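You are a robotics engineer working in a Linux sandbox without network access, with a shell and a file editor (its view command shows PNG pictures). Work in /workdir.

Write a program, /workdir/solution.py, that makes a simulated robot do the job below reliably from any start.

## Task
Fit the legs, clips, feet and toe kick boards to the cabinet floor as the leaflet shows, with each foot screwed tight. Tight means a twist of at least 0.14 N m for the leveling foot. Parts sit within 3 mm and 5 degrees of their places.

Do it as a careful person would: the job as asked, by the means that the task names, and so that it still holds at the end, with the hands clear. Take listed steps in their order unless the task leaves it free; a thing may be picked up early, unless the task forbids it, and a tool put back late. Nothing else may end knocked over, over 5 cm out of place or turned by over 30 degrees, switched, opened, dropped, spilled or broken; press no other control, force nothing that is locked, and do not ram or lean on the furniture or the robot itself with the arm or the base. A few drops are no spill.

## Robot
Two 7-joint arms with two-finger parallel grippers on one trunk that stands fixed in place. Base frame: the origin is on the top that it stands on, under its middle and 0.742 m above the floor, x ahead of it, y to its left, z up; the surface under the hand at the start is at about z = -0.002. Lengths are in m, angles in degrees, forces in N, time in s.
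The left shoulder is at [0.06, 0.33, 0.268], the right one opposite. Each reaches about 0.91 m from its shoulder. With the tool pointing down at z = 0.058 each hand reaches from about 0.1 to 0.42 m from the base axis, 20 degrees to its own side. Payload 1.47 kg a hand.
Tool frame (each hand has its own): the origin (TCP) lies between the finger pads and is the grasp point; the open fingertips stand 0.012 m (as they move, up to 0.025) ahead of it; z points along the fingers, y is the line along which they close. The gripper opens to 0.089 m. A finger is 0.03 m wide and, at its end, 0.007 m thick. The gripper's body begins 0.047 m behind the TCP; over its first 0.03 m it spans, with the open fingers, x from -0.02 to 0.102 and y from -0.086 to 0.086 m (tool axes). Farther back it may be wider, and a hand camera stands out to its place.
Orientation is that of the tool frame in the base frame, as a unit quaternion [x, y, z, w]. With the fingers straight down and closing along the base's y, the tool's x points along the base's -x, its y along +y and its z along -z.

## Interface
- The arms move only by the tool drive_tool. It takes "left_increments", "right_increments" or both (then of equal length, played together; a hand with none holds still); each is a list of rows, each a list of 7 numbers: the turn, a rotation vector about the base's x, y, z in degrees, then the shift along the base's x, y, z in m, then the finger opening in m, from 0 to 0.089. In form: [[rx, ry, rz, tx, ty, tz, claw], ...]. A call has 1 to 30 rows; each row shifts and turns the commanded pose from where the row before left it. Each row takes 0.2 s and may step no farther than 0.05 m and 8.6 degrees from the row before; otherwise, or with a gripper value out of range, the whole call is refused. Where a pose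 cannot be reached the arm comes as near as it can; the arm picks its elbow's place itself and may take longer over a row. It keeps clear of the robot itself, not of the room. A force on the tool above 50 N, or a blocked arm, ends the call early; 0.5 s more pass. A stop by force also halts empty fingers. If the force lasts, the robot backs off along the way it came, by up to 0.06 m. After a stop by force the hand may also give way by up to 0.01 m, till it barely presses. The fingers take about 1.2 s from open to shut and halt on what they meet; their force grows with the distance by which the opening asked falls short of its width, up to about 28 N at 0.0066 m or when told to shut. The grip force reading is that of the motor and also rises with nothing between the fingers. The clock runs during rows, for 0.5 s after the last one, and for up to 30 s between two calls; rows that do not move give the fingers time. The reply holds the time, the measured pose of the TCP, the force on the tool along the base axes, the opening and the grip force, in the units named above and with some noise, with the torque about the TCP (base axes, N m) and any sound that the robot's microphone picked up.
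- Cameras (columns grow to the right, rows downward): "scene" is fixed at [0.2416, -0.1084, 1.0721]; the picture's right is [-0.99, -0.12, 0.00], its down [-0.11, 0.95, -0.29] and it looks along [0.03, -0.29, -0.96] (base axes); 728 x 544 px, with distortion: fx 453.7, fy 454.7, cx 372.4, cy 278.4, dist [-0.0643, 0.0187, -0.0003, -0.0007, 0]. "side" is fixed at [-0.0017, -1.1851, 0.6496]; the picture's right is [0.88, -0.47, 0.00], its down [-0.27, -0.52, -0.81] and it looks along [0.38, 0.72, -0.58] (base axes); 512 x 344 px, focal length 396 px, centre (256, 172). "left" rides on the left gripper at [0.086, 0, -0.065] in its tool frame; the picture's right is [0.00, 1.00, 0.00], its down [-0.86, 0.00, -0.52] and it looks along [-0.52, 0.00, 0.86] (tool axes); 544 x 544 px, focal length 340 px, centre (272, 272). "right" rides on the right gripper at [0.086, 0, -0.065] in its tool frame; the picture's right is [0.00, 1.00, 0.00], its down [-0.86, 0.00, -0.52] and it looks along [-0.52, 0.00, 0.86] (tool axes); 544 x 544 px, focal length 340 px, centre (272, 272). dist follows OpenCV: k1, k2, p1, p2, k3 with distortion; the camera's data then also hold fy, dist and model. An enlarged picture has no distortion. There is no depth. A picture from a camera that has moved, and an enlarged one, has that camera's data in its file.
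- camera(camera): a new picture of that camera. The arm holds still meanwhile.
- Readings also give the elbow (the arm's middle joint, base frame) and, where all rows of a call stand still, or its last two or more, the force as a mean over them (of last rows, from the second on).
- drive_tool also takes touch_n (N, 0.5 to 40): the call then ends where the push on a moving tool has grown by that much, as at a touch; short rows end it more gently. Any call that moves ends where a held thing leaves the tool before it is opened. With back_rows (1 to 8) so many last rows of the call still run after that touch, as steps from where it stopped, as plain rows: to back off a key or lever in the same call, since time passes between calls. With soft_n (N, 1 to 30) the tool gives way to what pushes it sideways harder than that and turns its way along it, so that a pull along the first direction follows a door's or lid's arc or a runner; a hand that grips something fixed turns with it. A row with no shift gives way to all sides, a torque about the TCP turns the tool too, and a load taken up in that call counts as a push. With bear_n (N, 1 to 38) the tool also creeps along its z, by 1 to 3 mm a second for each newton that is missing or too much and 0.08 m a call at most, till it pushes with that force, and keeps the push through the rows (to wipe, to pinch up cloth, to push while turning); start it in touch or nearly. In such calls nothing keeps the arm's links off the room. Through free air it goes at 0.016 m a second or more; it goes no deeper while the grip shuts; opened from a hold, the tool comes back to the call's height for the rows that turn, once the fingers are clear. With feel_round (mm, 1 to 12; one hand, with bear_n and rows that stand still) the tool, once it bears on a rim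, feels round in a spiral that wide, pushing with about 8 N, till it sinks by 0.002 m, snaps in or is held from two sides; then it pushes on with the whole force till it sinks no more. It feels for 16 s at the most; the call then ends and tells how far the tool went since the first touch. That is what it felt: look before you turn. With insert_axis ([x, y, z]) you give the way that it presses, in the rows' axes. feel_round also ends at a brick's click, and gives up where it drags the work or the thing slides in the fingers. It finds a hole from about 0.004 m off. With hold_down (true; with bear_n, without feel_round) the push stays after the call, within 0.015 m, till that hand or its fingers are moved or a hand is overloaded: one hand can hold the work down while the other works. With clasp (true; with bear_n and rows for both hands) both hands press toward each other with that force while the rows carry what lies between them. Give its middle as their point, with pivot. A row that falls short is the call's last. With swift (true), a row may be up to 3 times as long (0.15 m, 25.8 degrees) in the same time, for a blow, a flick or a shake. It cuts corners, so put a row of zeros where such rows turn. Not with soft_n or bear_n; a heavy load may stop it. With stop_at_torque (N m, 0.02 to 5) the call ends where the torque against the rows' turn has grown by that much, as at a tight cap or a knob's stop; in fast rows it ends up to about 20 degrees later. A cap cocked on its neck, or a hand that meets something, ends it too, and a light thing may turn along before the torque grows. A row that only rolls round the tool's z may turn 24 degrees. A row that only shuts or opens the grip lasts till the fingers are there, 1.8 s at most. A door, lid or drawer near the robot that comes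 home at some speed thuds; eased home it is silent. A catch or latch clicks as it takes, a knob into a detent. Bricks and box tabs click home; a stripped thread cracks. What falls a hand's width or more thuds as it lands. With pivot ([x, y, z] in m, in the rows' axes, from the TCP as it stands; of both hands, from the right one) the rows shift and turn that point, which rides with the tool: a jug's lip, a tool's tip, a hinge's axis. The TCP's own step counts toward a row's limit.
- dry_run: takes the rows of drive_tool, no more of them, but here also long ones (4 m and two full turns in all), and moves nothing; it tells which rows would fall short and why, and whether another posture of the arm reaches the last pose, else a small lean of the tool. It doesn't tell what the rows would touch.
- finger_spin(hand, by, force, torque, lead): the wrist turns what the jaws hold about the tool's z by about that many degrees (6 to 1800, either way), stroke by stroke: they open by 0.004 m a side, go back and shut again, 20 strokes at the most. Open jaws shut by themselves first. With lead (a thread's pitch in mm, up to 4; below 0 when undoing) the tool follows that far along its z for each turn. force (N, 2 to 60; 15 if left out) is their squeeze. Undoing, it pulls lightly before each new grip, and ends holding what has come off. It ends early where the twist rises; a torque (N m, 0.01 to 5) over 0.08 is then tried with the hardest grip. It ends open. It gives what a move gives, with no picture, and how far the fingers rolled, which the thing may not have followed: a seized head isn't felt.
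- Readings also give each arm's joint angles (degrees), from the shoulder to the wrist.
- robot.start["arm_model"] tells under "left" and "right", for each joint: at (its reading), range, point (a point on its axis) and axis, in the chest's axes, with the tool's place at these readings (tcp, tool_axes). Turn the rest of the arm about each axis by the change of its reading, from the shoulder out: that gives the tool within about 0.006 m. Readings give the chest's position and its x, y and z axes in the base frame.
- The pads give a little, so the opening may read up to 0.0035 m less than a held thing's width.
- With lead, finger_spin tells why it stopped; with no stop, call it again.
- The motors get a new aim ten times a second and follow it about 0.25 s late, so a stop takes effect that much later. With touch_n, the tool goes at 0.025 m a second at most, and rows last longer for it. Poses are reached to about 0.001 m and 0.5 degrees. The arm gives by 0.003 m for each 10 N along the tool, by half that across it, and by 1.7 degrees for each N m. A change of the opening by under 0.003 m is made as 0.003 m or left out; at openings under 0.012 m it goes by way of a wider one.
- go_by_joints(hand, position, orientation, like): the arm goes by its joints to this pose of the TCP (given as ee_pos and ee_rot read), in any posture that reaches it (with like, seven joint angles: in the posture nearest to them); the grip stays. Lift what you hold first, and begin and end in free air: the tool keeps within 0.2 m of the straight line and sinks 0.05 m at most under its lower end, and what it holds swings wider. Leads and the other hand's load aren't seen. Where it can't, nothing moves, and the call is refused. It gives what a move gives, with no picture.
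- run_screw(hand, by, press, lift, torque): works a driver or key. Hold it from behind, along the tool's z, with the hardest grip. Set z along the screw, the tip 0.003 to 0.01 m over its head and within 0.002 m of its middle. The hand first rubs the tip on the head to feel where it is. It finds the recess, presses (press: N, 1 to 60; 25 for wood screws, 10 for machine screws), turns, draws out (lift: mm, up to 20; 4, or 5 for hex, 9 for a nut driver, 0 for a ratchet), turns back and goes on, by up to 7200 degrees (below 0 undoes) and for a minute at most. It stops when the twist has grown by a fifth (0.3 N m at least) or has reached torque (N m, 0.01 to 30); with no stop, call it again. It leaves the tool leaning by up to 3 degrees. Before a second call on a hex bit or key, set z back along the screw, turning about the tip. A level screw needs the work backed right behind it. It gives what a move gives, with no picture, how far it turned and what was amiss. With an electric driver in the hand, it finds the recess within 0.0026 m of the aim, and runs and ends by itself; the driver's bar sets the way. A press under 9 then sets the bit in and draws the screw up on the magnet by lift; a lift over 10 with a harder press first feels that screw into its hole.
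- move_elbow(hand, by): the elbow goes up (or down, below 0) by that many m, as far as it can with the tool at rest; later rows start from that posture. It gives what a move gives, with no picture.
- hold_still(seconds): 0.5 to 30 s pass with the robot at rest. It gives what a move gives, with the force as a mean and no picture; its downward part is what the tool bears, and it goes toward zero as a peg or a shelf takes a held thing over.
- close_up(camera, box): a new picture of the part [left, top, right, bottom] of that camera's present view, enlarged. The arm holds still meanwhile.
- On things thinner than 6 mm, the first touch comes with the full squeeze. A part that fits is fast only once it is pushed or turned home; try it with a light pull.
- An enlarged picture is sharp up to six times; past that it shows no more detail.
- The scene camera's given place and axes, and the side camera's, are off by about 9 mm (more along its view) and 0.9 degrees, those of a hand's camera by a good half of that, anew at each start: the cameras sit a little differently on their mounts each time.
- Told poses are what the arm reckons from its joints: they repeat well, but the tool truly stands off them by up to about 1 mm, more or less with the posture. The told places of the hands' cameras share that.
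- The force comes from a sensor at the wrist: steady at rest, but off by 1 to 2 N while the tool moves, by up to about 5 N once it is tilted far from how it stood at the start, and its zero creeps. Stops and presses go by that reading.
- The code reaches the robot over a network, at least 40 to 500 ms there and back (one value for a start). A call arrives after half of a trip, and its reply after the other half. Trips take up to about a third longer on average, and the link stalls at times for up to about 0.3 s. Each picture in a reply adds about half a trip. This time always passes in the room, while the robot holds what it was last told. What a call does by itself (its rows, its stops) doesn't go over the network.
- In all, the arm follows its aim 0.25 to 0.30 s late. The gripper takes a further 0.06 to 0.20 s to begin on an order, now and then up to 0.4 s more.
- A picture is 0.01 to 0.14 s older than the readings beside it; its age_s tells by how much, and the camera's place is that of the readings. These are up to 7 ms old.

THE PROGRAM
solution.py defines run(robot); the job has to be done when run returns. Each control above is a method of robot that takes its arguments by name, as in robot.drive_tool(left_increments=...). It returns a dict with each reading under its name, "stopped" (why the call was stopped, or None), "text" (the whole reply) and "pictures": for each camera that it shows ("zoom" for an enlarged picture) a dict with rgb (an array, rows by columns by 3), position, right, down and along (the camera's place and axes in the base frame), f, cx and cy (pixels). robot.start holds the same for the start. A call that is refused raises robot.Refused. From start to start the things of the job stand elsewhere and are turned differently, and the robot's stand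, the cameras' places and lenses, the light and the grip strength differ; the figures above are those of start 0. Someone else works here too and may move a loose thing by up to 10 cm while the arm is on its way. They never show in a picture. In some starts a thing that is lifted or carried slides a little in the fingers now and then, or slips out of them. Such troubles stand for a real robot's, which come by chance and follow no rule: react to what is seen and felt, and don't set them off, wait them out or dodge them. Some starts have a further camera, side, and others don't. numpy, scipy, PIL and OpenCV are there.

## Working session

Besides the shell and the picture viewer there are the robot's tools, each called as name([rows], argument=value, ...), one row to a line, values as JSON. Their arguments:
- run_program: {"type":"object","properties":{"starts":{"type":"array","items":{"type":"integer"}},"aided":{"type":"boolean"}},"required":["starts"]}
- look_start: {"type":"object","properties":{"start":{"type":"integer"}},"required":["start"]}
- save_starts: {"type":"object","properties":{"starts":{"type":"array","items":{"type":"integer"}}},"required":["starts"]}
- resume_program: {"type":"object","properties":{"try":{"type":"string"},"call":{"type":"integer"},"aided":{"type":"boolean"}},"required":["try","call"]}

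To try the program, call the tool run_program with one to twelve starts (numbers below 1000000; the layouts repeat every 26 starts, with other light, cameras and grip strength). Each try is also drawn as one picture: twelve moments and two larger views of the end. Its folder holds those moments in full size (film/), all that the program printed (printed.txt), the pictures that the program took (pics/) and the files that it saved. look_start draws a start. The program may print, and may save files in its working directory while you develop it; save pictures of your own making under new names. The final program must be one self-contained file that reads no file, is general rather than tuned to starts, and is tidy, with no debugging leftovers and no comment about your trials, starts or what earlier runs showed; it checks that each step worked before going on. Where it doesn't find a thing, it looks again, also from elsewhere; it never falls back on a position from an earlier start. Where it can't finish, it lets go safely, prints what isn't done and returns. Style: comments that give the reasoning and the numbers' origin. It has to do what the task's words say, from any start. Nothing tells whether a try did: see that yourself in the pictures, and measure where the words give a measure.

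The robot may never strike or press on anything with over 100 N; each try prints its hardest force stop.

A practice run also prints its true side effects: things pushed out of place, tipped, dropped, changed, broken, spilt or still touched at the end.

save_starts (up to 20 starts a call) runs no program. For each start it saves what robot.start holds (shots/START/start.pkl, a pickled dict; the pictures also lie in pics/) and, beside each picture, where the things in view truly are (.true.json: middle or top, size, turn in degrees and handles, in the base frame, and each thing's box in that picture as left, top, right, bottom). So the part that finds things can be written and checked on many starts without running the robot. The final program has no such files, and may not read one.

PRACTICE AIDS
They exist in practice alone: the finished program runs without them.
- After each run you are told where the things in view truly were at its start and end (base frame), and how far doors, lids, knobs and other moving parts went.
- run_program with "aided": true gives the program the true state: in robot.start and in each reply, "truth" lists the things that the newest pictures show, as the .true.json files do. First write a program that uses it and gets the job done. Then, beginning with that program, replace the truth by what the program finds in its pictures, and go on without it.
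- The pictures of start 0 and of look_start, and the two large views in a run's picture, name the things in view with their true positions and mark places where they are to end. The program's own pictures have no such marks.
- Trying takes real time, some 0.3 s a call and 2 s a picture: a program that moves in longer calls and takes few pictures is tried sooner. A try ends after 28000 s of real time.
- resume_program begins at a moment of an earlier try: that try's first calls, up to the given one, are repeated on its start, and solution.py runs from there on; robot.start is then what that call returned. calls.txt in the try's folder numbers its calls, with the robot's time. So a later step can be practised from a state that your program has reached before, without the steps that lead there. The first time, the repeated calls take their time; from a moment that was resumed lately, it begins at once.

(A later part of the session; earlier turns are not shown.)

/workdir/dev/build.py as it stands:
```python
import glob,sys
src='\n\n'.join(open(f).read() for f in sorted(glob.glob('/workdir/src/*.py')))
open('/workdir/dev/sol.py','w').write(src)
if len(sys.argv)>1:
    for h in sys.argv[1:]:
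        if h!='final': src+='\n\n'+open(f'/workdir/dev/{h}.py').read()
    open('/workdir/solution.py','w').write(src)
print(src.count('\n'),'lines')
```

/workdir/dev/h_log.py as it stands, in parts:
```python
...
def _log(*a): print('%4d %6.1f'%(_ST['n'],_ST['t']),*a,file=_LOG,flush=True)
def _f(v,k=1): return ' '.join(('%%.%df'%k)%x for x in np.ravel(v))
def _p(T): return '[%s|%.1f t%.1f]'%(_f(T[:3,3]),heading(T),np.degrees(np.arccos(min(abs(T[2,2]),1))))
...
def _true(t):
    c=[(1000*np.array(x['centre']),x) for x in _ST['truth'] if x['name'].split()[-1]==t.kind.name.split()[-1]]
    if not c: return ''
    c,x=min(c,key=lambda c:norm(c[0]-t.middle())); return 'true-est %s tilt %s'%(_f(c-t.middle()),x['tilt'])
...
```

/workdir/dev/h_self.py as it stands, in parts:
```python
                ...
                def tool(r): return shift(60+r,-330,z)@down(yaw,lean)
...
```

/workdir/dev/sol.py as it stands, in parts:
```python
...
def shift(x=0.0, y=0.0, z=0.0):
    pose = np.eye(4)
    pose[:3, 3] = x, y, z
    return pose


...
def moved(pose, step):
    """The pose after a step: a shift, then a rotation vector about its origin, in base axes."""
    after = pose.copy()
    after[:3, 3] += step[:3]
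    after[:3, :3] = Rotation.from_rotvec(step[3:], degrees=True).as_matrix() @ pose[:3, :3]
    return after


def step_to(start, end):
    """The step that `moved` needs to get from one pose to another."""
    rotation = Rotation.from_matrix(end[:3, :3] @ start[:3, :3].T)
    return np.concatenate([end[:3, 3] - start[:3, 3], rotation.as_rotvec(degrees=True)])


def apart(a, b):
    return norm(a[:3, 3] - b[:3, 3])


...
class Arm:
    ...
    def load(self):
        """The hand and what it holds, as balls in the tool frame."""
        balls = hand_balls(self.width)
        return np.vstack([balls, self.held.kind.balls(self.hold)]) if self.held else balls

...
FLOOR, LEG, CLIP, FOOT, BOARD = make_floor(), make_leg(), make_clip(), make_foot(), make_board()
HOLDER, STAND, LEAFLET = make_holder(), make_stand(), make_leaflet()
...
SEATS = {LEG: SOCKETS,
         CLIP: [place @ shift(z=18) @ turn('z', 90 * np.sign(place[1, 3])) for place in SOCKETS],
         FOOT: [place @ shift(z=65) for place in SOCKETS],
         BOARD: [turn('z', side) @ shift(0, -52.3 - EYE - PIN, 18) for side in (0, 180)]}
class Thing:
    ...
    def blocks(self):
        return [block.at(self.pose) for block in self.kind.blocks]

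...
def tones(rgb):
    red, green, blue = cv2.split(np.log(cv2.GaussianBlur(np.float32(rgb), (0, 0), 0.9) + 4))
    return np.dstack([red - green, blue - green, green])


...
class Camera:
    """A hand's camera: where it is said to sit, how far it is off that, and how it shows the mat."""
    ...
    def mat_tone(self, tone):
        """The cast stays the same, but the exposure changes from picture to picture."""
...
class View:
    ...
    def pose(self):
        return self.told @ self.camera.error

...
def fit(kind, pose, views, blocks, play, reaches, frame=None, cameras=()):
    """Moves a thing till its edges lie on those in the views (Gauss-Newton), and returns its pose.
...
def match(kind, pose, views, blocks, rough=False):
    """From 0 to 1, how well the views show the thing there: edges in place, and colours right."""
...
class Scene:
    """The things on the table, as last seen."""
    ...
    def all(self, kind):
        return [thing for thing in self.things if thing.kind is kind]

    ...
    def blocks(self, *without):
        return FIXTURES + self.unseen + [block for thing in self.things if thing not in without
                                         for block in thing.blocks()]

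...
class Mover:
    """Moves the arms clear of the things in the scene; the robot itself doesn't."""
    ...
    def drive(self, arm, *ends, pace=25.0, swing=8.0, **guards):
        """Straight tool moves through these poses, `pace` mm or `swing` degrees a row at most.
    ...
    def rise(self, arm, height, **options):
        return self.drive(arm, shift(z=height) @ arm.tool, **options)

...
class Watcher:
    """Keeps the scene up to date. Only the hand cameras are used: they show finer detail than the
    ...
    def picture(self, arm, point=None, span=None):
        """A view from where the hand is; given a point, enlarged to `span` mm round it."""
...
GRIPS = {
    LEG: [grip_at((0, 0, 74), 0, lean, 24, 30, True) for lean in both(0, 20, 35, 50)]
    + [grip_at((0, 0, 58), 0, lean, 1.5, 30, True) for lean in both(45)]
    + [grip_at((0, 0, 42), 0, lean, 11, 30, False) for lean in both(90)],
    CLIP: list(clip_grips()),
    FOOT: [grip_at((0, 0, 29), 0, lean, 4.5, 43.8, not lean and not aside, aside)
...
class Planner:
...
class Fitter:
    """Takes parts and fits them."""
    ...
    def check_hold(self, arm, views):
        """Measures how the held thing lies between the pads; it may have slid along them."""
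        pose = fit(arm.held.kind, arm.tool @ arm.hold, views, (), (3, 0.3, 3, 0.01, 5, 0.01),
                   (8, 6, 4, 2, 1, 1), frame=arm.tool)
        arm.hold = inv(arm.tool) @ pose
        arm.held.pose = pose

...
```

View /workdir/v/a.jpg

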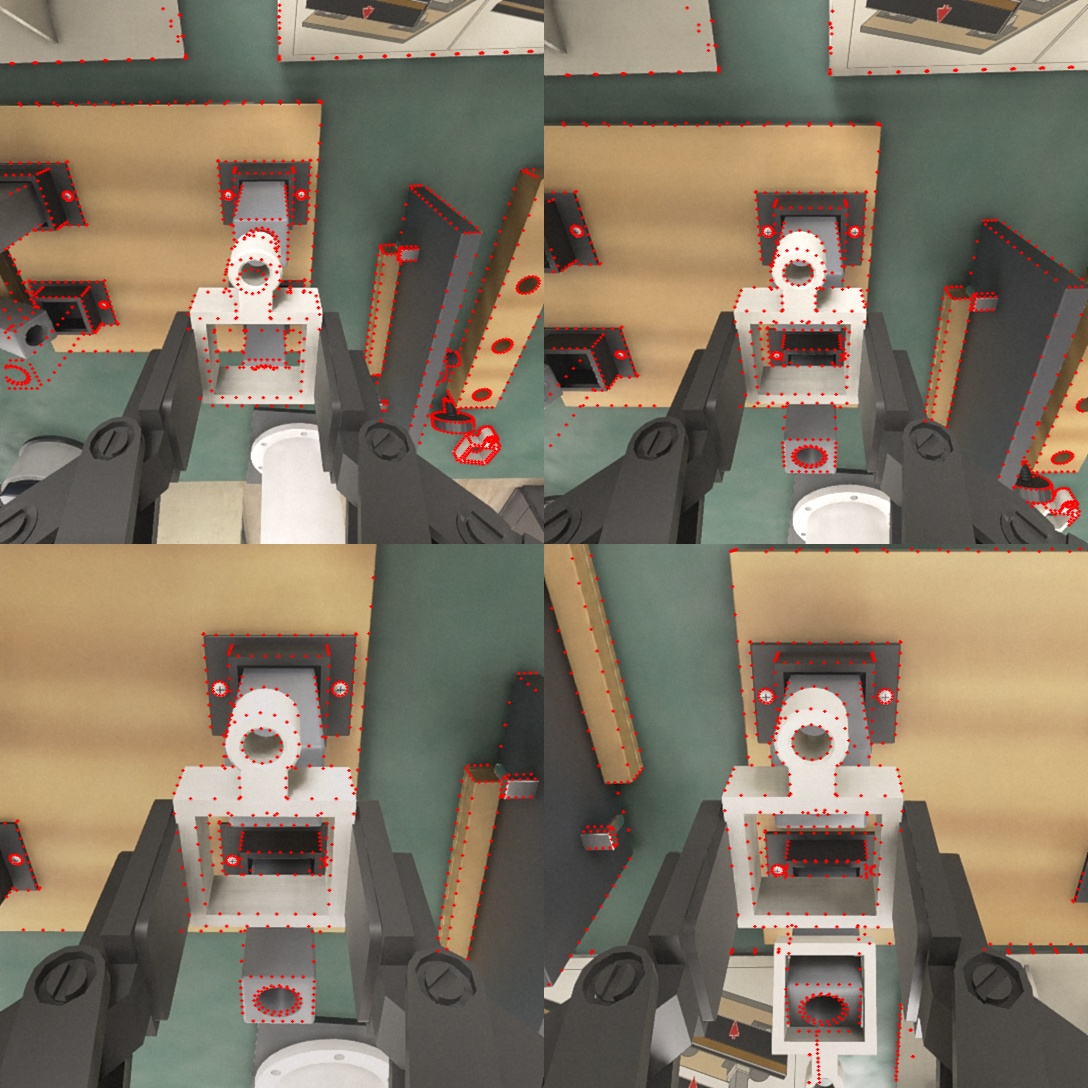

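```bash
cd /workdir && cat > dev/h_rest.py <<'E'
# ---- dev: restore state from a logged view
def restore(robot,run,n):
    V=pickle.load(open(f'/workdir/runs/{run}/views.pkl','rb')); r=[v for v in V if v['n']<=n][-1]
    KK={k.name:k for k in (FLOOR,LEG,CLIP,FOOT,BOARD,HOLDER,STAND,LEAFLET)}
    F=Fitter.__new__(Fitter); S=F.scene=Scene(); M=F.mover=Mover(robot,S); W=F.watcher=Watcher.__new__(Watcher); W.mover,W.scene,W.overview,W.cameras=M,S,[],{}
    F.planner=Planner(M,S,W)
    S.unseen=[]; S.table=r['table']; S.things=[Thing(KK[a],p) for a,p,s in r['things']]; S.floor=S.things[0]
    for t,(a,p,s) in zip(S.things,r['things']):
        if s: t.seat=min(SEATS[t.kind],key=lambda q:apart(S.floor.pose@q,p)); t.home=True
    for a in M.arms:
        vs=[v for v in V if v['arm']==a.name]; c=W.cameras[a]=Camera(vs[0]['pic'],vs[0]['tool']); c.error=vs[-1]['error']
        for v in vs[:5]: c.mat_tone(tones(cv2.imdecode(v['png'],1)))
        a.opening=a.width
        if a.name==r['arm']:
            arm=a
            if r['held'] is not None:
                a.held=S.things[r['held']]; a.hold=r['hold']; a.grip=next(g for g in GRIPS[a.held.kind] if np.allclose(g.tool,r['grip'])); a.opening=0
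    return F,arm
E
cat > dev/h_x.py <<'E'
def _run(robot):
    F,arm=restore(robot,'013_start13',165); S,M,W=F.scene,F.mover,F.watcher
    seat=SEATS[CLIP][0]; place=S.floor.pose@seat; leg=min(S.all(LEG),key=lambda l:apart(l.pose,place))
    T0=arm.tool
    def look():
        M.drive(arm,T0,T0@shift(-52))
        top=leg.pose@shift(z=85)
        v=[W.picture(arm),W.picture(arm,(top[:3,3]+(arm.tool@arm.hold)[:3,3])/2,150)]
        F.check_hold(arm,v)
        p=fit(LEG,leg.pose,v,S.blocks(leg),(3,3,0.003,2,2,2),(6,4,3,2,1,1),frame=top)
        _log('leg top',_f(step_to(place@shift(z=67),p@shift(z=85))[:3]),_p(p),match(LEG,p,v,S.blocks(leg)),_true(leg)); leg.pose=p
        M.drive(arm,T0)
        return moved(place,np.r_[step_to(place,p@shift(z=85))[:2],0,0,0,0])@inv(arm.hold)
    for dx,dy in (0,0),(1,0),(2,0),(3,0),(0,1),(0,2),(0,-1),(0,-2),(-1,0),(-2,0),(0,0):
        seated=shift(dx,dy)@look(); _log('OFFSET',dx,dy,_p(seated))
        M.drive(arm,shift(z=73)@seated,pace=6); M.drive(arm,shift(z=70)@seated,pace=2)
        M.rise(arm,-7,pace=1); _log('RES',dx,dy,'at',_f(step_to(seated,arm.tool)[:3]-[0,0,67]),'F',_f(arm.force),'T',_f(arm.torque,3))
        M.rise(arm,12,pace=3)
E
python3 dev/build.py h_log h_rest h_x
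```

```text
1725 lines
```

resume_program(try="013_start13", call=164, aided=true)

```text
start 13: the program ran to its end; ended at 426 s after 99 calls; force stops 0; side effects: kick leg0 is still touched; kick leg2 is still touched; picture: runs/014_start13/film.png
truly, at the start (base frame, m): cabinet floor middle [0.359, -0.171, 0.015], turned -84.0 degrees; cabinet leg middle [0.298, 0.096, 0.038], turned -12.0 degrees; toe kick clip middle [0.225, -0.676, 0.002], turned -22.0 degrees; cabinet leg middle [0.433, 0.06, 0.038], turned 44.0 degrees; toe kick clip middle [0.1, -0.568, 0.002], turned 86.0 degrees; cabinet leg middle [0.308, 0.157, 0.038], turned -43.0 degrees; toe kick clip middle [0.398, -0.569, 0.002], turned -87.0 degrees; cabinet leg middle [0.411, 0.119, 0.038], turned -126.0 degrees; toe kick clip middle [0.492, -0.585, 0.002], turned 15.0 degrees; toe kick board middle [0.093, 0.142, 0.04], turned -180.0 degrees; toe kick board middle [0.304, -0.388, 0.045], turned 8.0 degrees; leveling foot middle [0.493, -0.665, 0.013], turned -104.0 degrees; leveling foot middle [0.263, -0.45, 0.017], turned -169.0 degrees; leveling foot middle [0.291, -0.6, 0.013], turned 16.0 degrees; leveling foot middle [0.172, -0.499, 0.01], turned -5.0 degrees; board stand middle [0.326, -0.004, 0.004], turned 7.0 degrees
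truly, at the end (base frame, m): cabinet floor middle [0.369, -0.245, 0.015], turned -96.0 degrees; cabinet leg middle [0.422, -0.306, 0.085], turned -84.0 degrees; toe kick clip middle [0.225, -0.676, 0.002], turned -22.0 degrees; cabinet leg middle [0.308, -0.328, 0.059], turned -6.0 degrees; toe kick clip middle [0.1, -0.568, 0.002], turned 86.0 degrees; cabinet leg middle [0.41, -0.342, 0.06], turned -6.0 degrees; toe kick clip middle [0.398, -0.569, 0.002], turned -87.0 degrees; cabinet leg middle [0.411, 0.119, 0.038], turned -126.0 degrees; toe kick clip middle [0.492, -0.585, 0.002], turned 15.0 degrees; toe kick board middle [0.093, 0.142, 0.04], turned -180.0 degrees; toe kick board middle [0.303, -0.395, 0.045], turned 3.0 degrees; leveling foot middle [0.493, -0.665, 0.013], turned -104.0 degrees; leveling foot middle [0.263, -0.45, 0.017], turned -169.0 degrees; leveling foot middle [0.291, -0.6, 0.013], turned 16.0 degrees; leveling foot middle [0.172, -0.499, 0.01], turned -5.0 degrees; board stand middle [0.304, -0.402, 0.004], turned 3.0 degrees
```

```bash
cd /workdir && awk '$2>270 && $2<290' runs/013_start13/calls.txt; head -12 runs/013_start13/calls.txt; awk '{print $4}' runs/013_start13/calls.txt | sort | uniq -c; cat dev/h_open.py | head -20
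```

```text
195 271.7 s drive_tool
196 273.9 s drive_tool
197 276.7 s go_by_joints
198 277.8 s hold_still
199 277.8 s camera
200 280.0 s drive_tool
201 280.1 s camera
202 280.2 s close_up
203 281.2 s drive_tool
204 283.0 s drive_tool
205 285.6 s drive_tool
206 288.8 s drive_tool
1 1.2 s drive_tool
2 4.2 s go_by_joints
3 7.2 s go_by_joints
4 8.3 s hold_still
5 12.7 s go_by_joints
6 13.7 s hold_still
7 14.6 s drive_tool
8 14.6 s dry_run
9 14.7 s dry_run
10 14.8 s dry_run
11 14.8 s dry_run
12 14.9 s dry_run
     58 camera
      9 close_up
    119 drive_tool
     24 dry_run
     48 go_by_joints
     44 hold_still
_r2=run
def run(robot):
    S=Scene(); m=Mover(robot,S); arm=m.arms[0]; m.rise(m.arms[1],60)
    m.travel(arm,m.reach(arm,[shift(330,-330,330)@down(90)],hand_balls(89),S.skyline())[0][0])
    for w in (89,56,20,89):
        m.fingers(arm,w); lo,hi=80,200
        while hi-lo>2:
            r=(lo+hi)/2; s=step_to(arm.tool,shift(60+r,-330,180)@down(90))
            if 'every row is in reach' in robot.dry_run(right_increments=[[*map(float,s[3:]),*map(float,s[:3]/1000),w/1000]])['text']: hi=r
            else: lo=r
        print(w,hi)
    robot.start.update({k:v for k,v in robot.hold_still(seconds=.5).items() if k not in('pictures',)})
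    for a in ('left','right'): robot.start['pictures'][a]=robot.camera(camera=a)['pictures'][a]
    _r2(robot)
```

resume_program(try="013_start13", call=202, aided=true)

```text
start 13: the program ran to its end; ended at 381 s after 88 calls; force stops 0; side effects: kick clip0 is still touched; picture: runs/015_start13/film.png
truly, at the start (base frame, m): cabinet floor middle [0.359, -0.171, 0.015], turned -84.0 degrees; cabinet leg middle [0.298, 0.096, 0.038], turned -12.0 degrees; toe kick clip middle [0.225, -0.676, 0.002], turned -22.0 degrees; cabinet leg middle [0.433, 0.06, 0.038], turned 44.0 degrees; toe kick clip middle [0.1, -0.568, 0.002], turned 86.0 degrees; cabinet leg middle [0.308, 0.157, 0.038], turned -43.0 degrees; toe kick clip middle [0.398, -0.569, 0.002], turned -87.0 degrees; cabinet leg middle [0.411, 0.119, 0.038], turned -126.0 degrees; toe kick clip middle [0.492, -0.585, 0.002], turned 15.0 degrees; toe kick board middle [0.093, 0.142, 0.04], turned -180.0 degrees; toe kick board middle [0.304, -0.388, 0.045], turned 8.0 degrees; leveling foot middle [0.493, -0.665, 0.013], turned -104.0 degrees; leveling foot middle [0.263, -0.45, 0.017], turned -169.0 degrees; leveling foot middle [0.291, -0.6, 0.013], turned 16.0 degrees; leveling foot middle [0.172, -0.499, 0.01], turned -5.0 degrees; board stand middle [0.326, -0.004, 0.004], turned 7.0 degrees
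truly, at the end (base frame, m): cabinet floor middle [0.359, -0.171, 0.015], turned -84.0 degrees; cabinet leg middle [0.402, -0.077, 0.059], turned 6.0 degrees; toe kick clip middle [0.441, -0.254, 0.113], turned 95.0 degrees; cabinet leg middle [0.316, -0.266, 0.059], turned 5.0 degrees; toe kick clip middle [0.1, -0.568, 0.002], turned 86.0 degrees; cabinet leg middle [0.432, -0.255, 0.086], turned 6.0 degrees; toe kick clip middle [0.398, -0.569, 0.002], turned -87.0 degrees; cabinet leg middle [0.3, -0.132, 0.042], turned 96.0 degrees; toe kick clip middle [0.492, -0.585, 0.002], turned 15.0 degrees; toe kick board middle [0.093, 0.142, 0.04], turned -180.0 degrees; toe kick board middle [0.304, -0.388, 0.045], turned 8.0 degrees; leveling foot middle [0.493, -0.665, 0.013], turned -104.0 degrees; leveling foot middle [0.263, -0.45, 0.017], turned -169.0 degrees; leveling foot middle [0.291, -0.6, 0.013], turned 16.0 degrees; leveling foot middle [0.172, -0.499, 0.01], turned -5.0 degrees; board stand middle [0.305, -0.395, 0.004], turned 8.0 degrees
```

```bash
cd /workdir && grep "leg top\|RES\|hold m\|SETB\|Error" runs/015_start13/log.txt | cut -c1-170
```

```text
   3  280.0   hold m0.57 off nominal 0.6 0.7 -1.3 -0.0 -0.3 0.0 true-est -0.4 0.7 -0.6 tilt 3
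   3  280.0 leg top 0.4 -0.4 0.0 [421.2 -255.6 16.6|95.1 t0.3] 0.6809181304164182 true-est -0.4 -0.6 -0.1 tilt 0
   7  286.8 RES 0 0 at 0.8 0.2 -0.8 F -1.4 -0.3 5.2 T 0.080 0.090 -0.010
  11  289.6   hold m0.58 off nominal 0.5 0.8 -0.6 -0.0 -0.8 0.0 true-est -1.0 -0.2 -1.3 tilt 3
  11  289.6 leg top 6.5 0.4 0.0 [421.5 -255.7 16.8|95.5 t3.7] 0.13721069974296335 true-est -52.0 -4.3 22.9 tilt 2
  15  296.2 RES 1 0 at -0.9 0.1 -3.7 F -2.3 0.5 12.1 T 0.080 0.110 0.010
  19  299.0   hold m0.29 off nominal 0.8 0.7 -2.6 -0.0 -5.3 0.0 true-est -0.4 0.3 -2.8 tilt 3
  19  299.0 leg top 11.7 0.9 -0.3 [430.4 -255.0 16.3|95.7 t1.2] 0.11262770584722706 true-est -54.2 -3.6 42.7 tilt 3
  23  306.0 RES 2 0 at 0.6 0.5 -0.9 F -1.9 -0.8 6.8 T 0.070 0.110 0.000
  27  308.8   hold m0.29 off nominal 0.8 0.8 -2.8 -0.0 -5.5 0.0 true-est -0.8 -0.0 -3.7 tilt 3
  27  308.8 leg top 11.0 0.8 -0.3 [429.1 -255.2 16.4|95.7 t1.7] 0.11565280153039106 true-est -62.2 -5.2 43.2 tilt 3
  31  315.0 RES 3 0 at 1.4 0.2 -0.6 F -1.8 -0.5 6.2 T 0.060 0.120 0.010
  35  317.8   hold m0.30 off nominal 0.7 0.8 -1.1 -0.0 -6.3 0.0 true-est -0.9 0.4 -3.9 tilt 2
  35  317.8 leg top 10.9 0.2 -0.3 [428.2 -255.7 16.4|95.7 t2.1] 0.11365447708953617 true-est -62.3 -5.1 42.1 tilt 1
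  39  324.9 RES 0 1 at 0.4 0.3 -0.9 F -2.1 -1.1 6.7 T 0.080 0.140 0.020
  43  327.8   hold m0.34 off nominal 0.7 0.8 -0.2 -0.0 -5.1 0.0 true-est -0.3 0.3 -3.0 tilt 2
  43  327.8 leg top 11.4 0.2 -0.3 [428.7 -256.0 16.4|95.7 t2.1] 0.11123623533854678 true-est -61.8 -3.6 41.1 tilt 1
  47  334.6 RES 0 2 at 1.6 0.4 -1.7 F -1.6 -0.3 4.6 T 0.040 0.090 0.010
  51  337.4   hold m0.34 off nominal 0.6 0.9 -0.7 -0.0 -5.4 0.0 true-est -0.1 0.5 -2.8 tilt 2
  51  337.4 leg top 11.1 0.1 -0.3 [427.8 -255.9 16.4|95.7 t2.5] 0.10142407039635423 true-est -62.2 -4.4 42.1 tilt 0
  55  343.7 RES 0 -1 at 0.5 0.2 -1.4 F -1.1 -0.7 5.5 T -0.040 0.050 -0.010
  59  346.5   hold m0.32 off nominal 0.7 0.7 -1.1 -0.0 -5.9 0.0 true-est -0.6 -0.2 -3.9 tilt 2
  59  346.5 leg top 11.0 0.7 -0.3 [427.4 -255.2 16.4|95.8 t2.7] 0.11042958560587983 true-est -62.7 -4.4 41.1 tilt 0
  63  352.7 RES 0 -2 at 0.7 0.5 -1.1 F -2.0 -0.5 6.5 T 0.040 0.110 0.010
  67  355.6   hold m0.29 off nominal 1.0 0.7 -1.1 -0.0 -6.6 0.0 true-est -0.5 0.1 -3.6 tilt 2
  67  355.6 leg top 11.5 0.4 -0.3 [427.5 -255.4 16.4|95.7 t3.0] 0.1115541752398848 true-est -61.4 -5.1 42.1 tilt 0
  71  361.5 RES -1 0 at 0.3 -0.1 -1.0 F -1.4 -0.9 4.6 T 0.080 0.140 0.020
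  75  364.3   hold m0.33 off nominal 0.5 0.6 -0.7 -0.0 -5.9 0.0 true-est 0.0 -0.1 -3.7 tilt 2
  75  364.3 leg top 11.1 0.7 -0.3 [426.8 -255.3 16.5|95.7 t3.2] 0.09749245808244489 true-est -61.7 -4.8 41.1 tilt 0
  79  370.5 RES -2 0 at 0.8 -0.7 -1.4 F -1.7 -1.1 4.8 T 0.110 0.060 0.030
  83  373.5   hold m0.33 off nominal 0.6 0.7 -0.7 -0.0 -5.8 0.0 true-est -0.3 0.6 -3.3 tilt 3
  83  373.5 leg top 11.1 0.1 -0.3 [426.4 -255.9 16.5|95.7 t3.5] 0.10257260994810309 true-est -61.1 -5.0 42.1 tilt 0
  87  379.5 RES 0 0 at 0.7 -0.2 -1.6 F -1.4 -0.3 4.5 T 0.050 0.100 0.000
```

```bash
cd /workdir && cat > dev/h_x.py <<'E'
def _run(robot):
    F,arm=restore(robot,'013_start13',165); S,M,W=F.scene,F.mover,F.watcher
    seat=SEATS[CLIP][0]; place=S.floor.pose@seat; leg=min(S.all(LEG),key=lambda l:apart(l.pose,place))
    T0=arm.tool
    def look():
        M.drive(arm,T0,T0@shift(-52))
        top=leg.pose@shift(z=85)
        v=[W.picture(arm),W.picture(arm,(top[:3,3]+(arm.tool@arm.hold)[:3,3])/2,150)]
        F.check_hold(arm,v)
        p=fit(LEG,leg.pose,v,S.blocks(leg),(3,3,0.003,2,2,2),(6,4,3,2,1,1),frame=top); m=match(LEG,p,v,S.blocks(leg))
        _log('leg top',_f(step_to(place@shift(z=67),p@shift(z=85))[:3]),'%.2f'%m); leg.pose=p
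        M.drive(arm,T0)
        if m>.3: return moved(place,np.r_[step_to(place,p@shift(z=85))[:2],0,0,0,0])@inv(arm.hold)
    for dx,dy in (-3,0),(0,3),(3,0),(0,-3),(-2,0),(0,2),(2,0),(0,-2),(-1.4,0),(0,1.4),(1.4,0),(0,-1.4),(-.8,0),(0,.8),(0,0),(0,0):
        s=look()
        if s is None: break
        seated=shift(dx,dy)@s
        M.drive(arm,shift(z=73)@seated,pace=6); M.drive(arm,shift(z=70)@seated,pace=2); f0,t0=arm.force,arm.torque; a0=step_to(s,arm.tool)
        M.rise(arm,-7,pace=1); _log('RES',dx,dy,'from',_f(a0[:2]),'at',_f(step_to(s,arm.tool)[:3]-[0,0,67]),'F',_f(arm.force-f0),'T',_f(arm.torque-t0,2),'T0',_f(t0,2))
        M.rise(arm,12,pace=3)
    M.drive(arm,shift(z=73)@seated,pace=2,touch_n=5)
    for i in range(12): M.rise(arm,-3,pace=1); _log('RES',_f(step_to(seated,arm.tool)-[0,0,67,0,0,0]),_f(arm.force),_f(arm.torque,2))
E
python3 dev/build.py h_log h_rest h_x
```

```text
1729 lines
```

resume_program(try="013_start13", call=202)

```text
start 13: the program ran to its end; ended at 415 s after 121 calls; force stops 0; side effects: kick clip0 is still touched; picture: runs/016_start13/film.png
truly, at the start (base frame, m): cabinet floor middle [0.359, -0.171, 0.015], turned -84.0 degrees; cabinet leg middle [0.298, 0.096, 0.038], turned -12.0 degrees; toe kick clip middle [0.225, -0.676, 0.002], turned -22.0 degrees; cabinet leg middle [0.433, 0.06, 0.038], turned 44.0 degrees; toe kick clip middle [0.1, -0.568, 0.002], turned 86.0 degrees; cabinet leg middle [0.308, 0.157, 0.038], turned -43.0 degrees; toe kick clip middle [0.398, -0.569, 0.002], turned -87.0 degrees; cabinet leg middle [0.411, 0.119, 0.038], turned -126.0 degrees; toe kick clip middle [0.492, -0.585, 0.002], turned 15.0 degrees; toe kick board middle [0.093, 0.142, 0.04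], turned -180.0 degrees; toe kick board middle [0.304, -0.388, 0.045], turned 8.0 degrees; leveling foot middle [0.493, -0.665, 0.013], turned -104.0 degrees; leveling foot middle [0.263, -0.45, 0.017], turned -169.0 degrees; leveling foot middle [0.291, -0.6, 0.013], turned 16.0 degrees; leveling foot middle [0.172, -0.499, 0.01], turned -5.0 degrees; board stand middle [0.326, -0.004, 0.004], turned 7.0 degrees
truly, at the end (base frame, m): cabinet floor middle [0.359, -0.171, 0.015], turned -84.0 degrees; cabinet leg middle [0.402, -0.077, 0.059], turned 6.0 degrees; toe kick clip middle [0.431, -0.255, 0.082], turned 95.0 degrees; cabinet leg middle [0.316, -0.266, 0.059], turned 5.0 degrees; toe kick clip middle [0.1, -0.568, 0.002], turned 86.0 degrees; cabinet leg middle [0.42, -0.256, 0.059], turned 6.0 degrees; toe kick clip middle [0.398, -0.569, 0.002], turned -87.0 degrees; cabinet leg middle [0.3, -0.132, 0.042], turned 96.0 degrees; toe kick clip middle [0.492, -0.585, 0.002], turned 15.0 degrees; toe kick board middle [0.093, 0.142, 0.04], turned -180.0 degrees; toe kick board middle [0.304, -0.388, 0.045], turned 8.0 degrees; leveling foot middle [0.493, -0.665, 0.013], turned -104.0 degrees; leveling foot middle [0.263, -0.45, 0.017], turned -169.0 degrees; leveling foot middle [0.291, -0.6, 0.013], turned 16.0 degrees; leveling foot middle [0.172, -0.499, 0.01], turned -5.0 degrees; board stand middle [0.305, -0.395, 0.004], turned 8.0 degrees
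```

```bash
cd /workdir && grep "leg top\|RES\|hold m\|SETB\|Error" runs/016_start13/log.txt | cut -c12-170
```

```text
   hold m0.56 off nominal 0.3 1.0 -0.7 -0.0 -0.5 0.0 
 leg top 0.3 -0.4 0.0 0.67
 RES -3 0 from -3.0 0.8 at -2.0 1.1 0.7 F -1.4 -0.3 9.0 T -0.04 0.06 0.00 T0 0.07 -0.01 0.00
   hold m0.57 off nominal 0.5 0.9 -0.8 -0.0 -0.4 0.0 
 leg top 0.2 -0.4 0.0 0.67
 RES 0 3 from 0.1 3.5 at 0.8 3.0 0.3 F -2.1 -0.1 8.9 T -0.10 0.19 0.00 T0 0.06 0.00 0.00
   hold m0.57 off nominal 1.0 0.5 -0.9 -0.0 -0.4 0.0 
 leg top 0.3 -0.2 0.0 0.67
 RES 3 0 from 3.4 -0.3 at 4.4 -0.1 0.8 F -3.0 -0.4 11.9 T 0.09 0.29 0.03 T0 0.05 0.00 0.00
   hold m0.56 off nominal 0.7 0.8 -0.7 -0.0 -0.5 0.0 
 leg top 0.5 -0.2 0.0 0.66
 RES 0 -3 from -0.0 -3.4 at 0.9 -2.9 0.5 F -2.1 -0.3 9.5 T 0.15 0.18 0.03 T0 0.05 -0.01 0.00
   hold m0.57 off nominal 0.8 0.6 -0.5 -0.0 -0.4 0.0 
 leg top 0.5 -0.2 0.0 0.66
 RES -2 0 from -2.4 0.2 at 0.5 0.4 0.1 F -0.7 0.8 10.0 T 0.12 -0.03 0.03 T0 0.07 -0.02 0.00
   hold m0.57 off nominal 0.7 0.6 -0.8 -0.0 -0.4 0.0 
 leg top -0.2 -0.6 -0.0 0.67
 RES 0 2 from -0.6 1.9 at 0.3 1.8 0.4 F -2.3 -0.9 11.6 T -0.18 0.17 -0.02 T0 0.06 0.03 0.00
   hold m0.57 off nominal 0.6 0.9 -0.6 -0.0 -0.6 0.0 
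 leg top -0.5 -0.5 -0.0 0.66
 RES 2 0 from 1.8 0.1 at 2.5 0.1 0.7 F -2.1 0.7 9.6 T 0.14 0.19 0.00 T0 0.07 0.01 0.01
   hold m0.58 off nominal 0.3 0.8 -1.1 -0.0 -0.6 0.0 
 leg top -0.4 -0.5 -0.0 0.67
 RES 0 -2 from -0.0 -2.7 at 0.8 -2.4 0.8 F -3.2 0.5 11.6 T 0.21 0.26 0.05 T0 0.07 0.02 -0.01
   hold m0.56 off nominal 0.9 0.6 -0.6 -0.0 -0.6 0.0 
 leg top 0.4 -0.5 0.0 0.66
 RES -1.4 0 from -2.0 -0.8 at 0.3 0.0 0.1 F -0.3 -0.5 8.2 T 0.09 -0.05 0.02 T0 0.03 -0.03 0.01
   hold m0.58 off nominal 0.6 0.5 -0.8 -0.0 -0.5 0.0 
 leg top 0.0 -0.5 -0.0 0.65
 RES 0 1.4 from -0.0 1.5 at 1.2 1.4 0.5 F -2.6 -0.5 11.2 T -0.18 0.19 -0.03 T0 0.07 0.01 0.00
   hold m0.57 off nominal 0.7 0.6 -0.9 -0.0 -0.6 0.0 
 leg top 0.5 -0.7 0.0 0.67
 RES 1.4 0 from 1.6 -0.1 at 2.5 0.2 0.9 F -3.6 -0.5 12.1 T 0.07 0.23 0.00 T0 0.06 0.02 0.00
   hold m0.57 off nominal 0.9 1.1 -1.2 -0.0 -0.8 0.0 
 leg top 0.4 -0.9 0.0 0.65
 RES 0 -1.4 from -0.4 -1.7 at 1.2 -1.0 1.0 F -2.6 -0.1 11.2 T 0.16 0.24 0.03 T0 0.05 0.01 0.01
   hold m0.57 off nominal 0.6 0.8 -0.9 -0.0 -0.5 0.0 
 leg top 0.5 -0.6 0.0 0.67
 RES -0.8 0 from -0.7 0.3 at -0.1 0.3 -1.7 F 0.0 -0.3 4.7 T 0.01 -0.03 -0.01 T0 0.06 0.01 0.01
   hold m0.57 off nominal 0.5 0.5 -0.8 0.0 -1.0 0.0 
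 leg top 6.1 -0.1 0.0 0.15
 RES -0.3 -0.2 3.0 -0.3 0.2 -0.0 0.3 -0.2 -0.8 0.06 0.00 0.01
 RES -0.5 -0.0 0.0 -0.3 0.3 -0.0 0.0 -0.4 -0.7 0.05 0.00 0.01
 RES 0.1 -0.1 -1.6 -0.3 0.2 -0.0 0.0 -0.5 2.3 0.08 0.00 0.01
 RES 0.8 -0.0 -2.5 -0.3 0.1 -0.0 -0.8 -0.6 7.4 0.05 0.01 0.01
 RES 1.1 -0.1 -4.0 -0.3 0.1 -0.0 -1.3 -0.4 10.9 0.07 0.05 0.00
 RES 1.3 0.1 -6.4 -0.3 0.1 -0.0 -1.5 -0.7 12.1 0.04 0.08 0.01
 RES 1.2 -0.1 -9.9 -0.3 0.1 -0.0 -1.6 0.1 12.2 0.07 0.06 0.01
 RES 1.4 -0.0 -12.7 -0.3 0.1 -0.0 -1.8 -0.3 12.0 0.11 0.09 0.02
 RES 1.6 -0.1 -15.3 -0.1 0.1 -0.0 -1.7 -0.7 12.2 0.08 0.07 0.01
 RES 1.2 0.1 -18.4 -0.3 0.1 -0.0 -1.6 -1.0 12.0 0.05 0.08 0.00
 RES 1.5 -0.0 -21.9 -0.3 0.1 0.1 -2.1 -0.7 12.2 0.07 0.09 0.00
 RES 1.7 -0.0 -25.0 -0.3 0.1 -0.0 -1.9 -0.9 12.3 0.07 0.07 0.01
```

```bash
cd /workdir
for s in 0 8; do tail -n 32 runs/013_start$s/log.txt | grep -v "^  File\|^    \|^$" | tail -n 12 | cut -c1-260; done; grep -n "stopped\|force" runs/013_start7/log.txt | head; awk '{for(i=1;i<=NF;i++) if($i=="F" && ($(i+3)>22 || $(i+3)<-5)) print}' runs/013_start7/log.txt | cut -c1-170; grep -v "as far along as the tool got" runs/013_start7/log.txt | grep "w[0-9.]* ." | cut -c1-200; awk '/== pick/{c++} c==4' runs/013_start13/log.txt | cut -c1-150 | tail -n 22
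```

```text
 104  188.4    r d6(0.0 0.0 0.0 140.0)  [380.3 -424.9 233.9|91.1 t0.3] F 0.3 -0.1 -0.1 T0.00 w45.9 
 104  188.4 == pick right leg[85.0 -202.5 -1.7|30.0 t0.0] g0
 104  188.4 !! SETBACK the right arm has no clear way
 104  188.4 Traceback (most recent call last):
<run_path>.Setback: the right arm has no clear way
 104  188.4 end real 208 cpu 51
<run_path>.Setback: go_by_joints was refused: it found no way there; nothing moved
 107  241.7 end real 262 cpu 46
 205  413.3    r d10(0.3 0.3 0.6 -30.0) to38 [291.8 -188.2 67.5|-175.8 t0.6] F 0.2 0.3 0.1 T0.01 w37.3 ); the commanded pose is now the measured one
 132  236.7 == pick right leg[411.6 118.8 -4.4|54.2 t0.0] g0
 133  238.7    r go  [411.6 119.5 209.9|54.0 t0.1] F 0.1 -0.3 0.0 T0.01 w46.4 
 135  239.8   confirm leg True m0.52 step -0.1 0.9 0.0 0.0 0.0 0.6 true-est -0.5 -0.7 -0.1 tilt 0
 136  241.4    r d4(0.7 -0.1 0.7 -96.0)  [411.8 119.8 114.7|54.6 t0.5] F 0.3 -0.5 0.5 T0.00 w46.4 
 137  241.4   confirm leg True m0.43 step -0.0 -0.2 0.0 0.0 0.0 0.1 true-est -0.5 -0.5 -0.1 tilt 0
 138  244.2    r d10(0.3 -0.3 -0.3 -44.6) to5 [411.6 119.3 69.2|55.1 t0.3] F 0.1 -0.3 0.0 T0.01 w46.4 
 139  245.6    r d1(0.0 0.0 0.0 0.0)  [411.6 119.4 69.4|55.1 t0.3] F 0.0 -0.1 0.2 T0.00 w30.0 
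 140  247.8    r d8(0.0 0.0 0.0 140.0)  [411.4 119.6 210.0|55.1 t0.3] F 0.2 -0.5 -0.5 T0.00 w30.0 
 140  247.8 == fit_leg right [90.0 52.3 21.0|0.0 t0.0]
 141  249.7    r go  [298.5 -86.9 234.5|95.6 t0.3] F 0.0 -0.3 -0.6 T0.00 w30.0 
 143  250.7   hold m0.10 off nominal -4.8 0.1 -8.8 -0.0 -16.1 0.0 true-est -0.3 2.2 -43.4 tilt 21
 143  250.7   confirm cabinet floor True m0.65 step -0.7 0.7 -0.0 -0.0 0.0 -0.1 true-est -0.1 -0.9 -0.1 tilt 0
 144  252.5    r d5(0.1 -0.6 -1.1 -111.9)  [298.5 -87.1 121.9|95.9 t16.1] F 0.2 -0.1 0.0 T-0.01 w30.0 
 146  252.5   hold m0.00 off nominal -6.1 0.0 -9.9 -0.0 -21.7 0.0 true-est -2.5 18.8 -40.1 tilt 42
 146  252.5   confirm cabinet floor True m0.61 step 0.9 -1.1 0.0 -0.0 0.0 0.1 true-est -0.9 0.2 -0.1 tilt 0
 147  253.7    r d1(-0.1 0.6 -2.3 -16.1)  [298.8 -88.6 107.5|95.5 t21.7] F 0.0 0.7 0.8 T0.00 w30.0 
 148  256.7    r d16(0.3 0.3 -0.8 -29.7) to4 [299.0 -90.4 89.5|96.0 t21.7] F 0.1 -0.1 -0.4 T0.00 w30.0  the row's line, as far along as the tool got
 149  258.5    r d7(-0.3 0.1 1.0 -18.7) to20 [300.0 -89.5 85.2|96.0 t22.0] F 0.1 -0.5 -0.3 T-0.01 w30.0  the row's line, as far along as the tool got
 150  259.7    r d1(0.0 0.0 0.0 0.0)  [298.9 -89.8 85.0|96.0 t22.1] F 0.1 -0.4 0.1 T-0.01 w46.0 
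 151  261.7    r d6(0.0 0.0 0.0 140.0)  [298.7 -90.1 225.1|95.9 t21.7] F 0.0 -0.5 0.0 T-0.01 w46.0 
```

```bash
cd /workdir && grep -B14 "REFUSED" runs/013_start8/log.txt | cut -c1-150; tail -n 3 runs/013_start8/calls.txt; grep -n "travel\|in come_above\|in fit_\|park" runs/013_start8/log.txt | tail
```

```text
  94  219.5    r d1(0.0 0.0 0.0 0.0)  [433.8 -503.5 92.6|103.2 t50.2] F 1.8 -0.3 -1.9 T0.18 w45.2 
  95  221.6    r d6(0.0 0.0 0.0 140.0)  [433.9 -503.0 232.8|103.1 t50.0] F 1.9 -0.1 -2.0 T0.19 w45.2 
  95  221.6 == pick right leg[105.9 -206.0 0.2|7.7 t0.0] g0
  96  224.4    r go  [542.5 -246.1 595.1|132.0 t87.3] F 2.7 -0.6 -1.0 T0.30 w45.2 
  97  227.3    r go  [154.2 -143.3 258.1|28.1 t55.6] F 1.6 -0.2 -1.8 T0.15 w45.2 
  98  229.1    r go  [106.0 -206.4 214.8|97.9 t0.2] F 0.5 0.0 -0.1 T-0.01 w45.2 
 100  230.4   confirm leg True m0.53 step -0.1 1.5 -0.0 0.0 0.0 0.6 true-est 1.2 -1.5 -0.7 tilt 0
 101  232.6    r d4(0.6 -0.3 1.5 -96.1)  [105.5 -204.8 117.9|98.2 t0.2] F 0.6 0.1 -0.5 T-0.01 w45.2 
 102  232.6   confirm leg True m0.50 step 0.5 -0.0 0.0 0.0 0.0 0.4 true-est 0.7 -1.5 -0.7 tilt 0
 103  236.0    r d10(0.5 0.8 0.3 -43.2) to5 [106.6 -204.6 75.2|98.8 t0.3] F 0.5 0.3 -0.3 T-0.01 w45.2 
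 104  237.7    r d1(0.0 0.0 0.0 0.0)  [106.6 -204.4 75.3|98.8 t0.3] F 0.5 0.4 0.2 T0.00 w29.9 
 105  240.2    r d8(0.0 0.0 0.0 140.0)  [106.3 -204.1 216.0|98.8 t0.5] F 0.5 0.4 -0.9 T-0.01 w29.9 
 105  240.2 == fit_leg right [-90.0 52.3 21.0|0.0 t0.0]
 106  241.7    r go  [137.8 -117.8 271.9|92.5 t23.2] F 1.1 0.4 -1.7 T0.06 w29.9 
 107  241.7 REFUSED go_by_joints it found no way there; nothing moved
140 237.7 s drive_tool
141 240.2 s drive_tool
142 241.7 s go_by_joints
102:  File "solution.py", line 1596, in fit_next
107:  File "solution.py", line 1483, in fit_leg
109:  File "solution.py", line 1387, in come_above
110:    self.mover.travel(arm, approach.high)
112:  File "solution.py", line 1044, in travel
```

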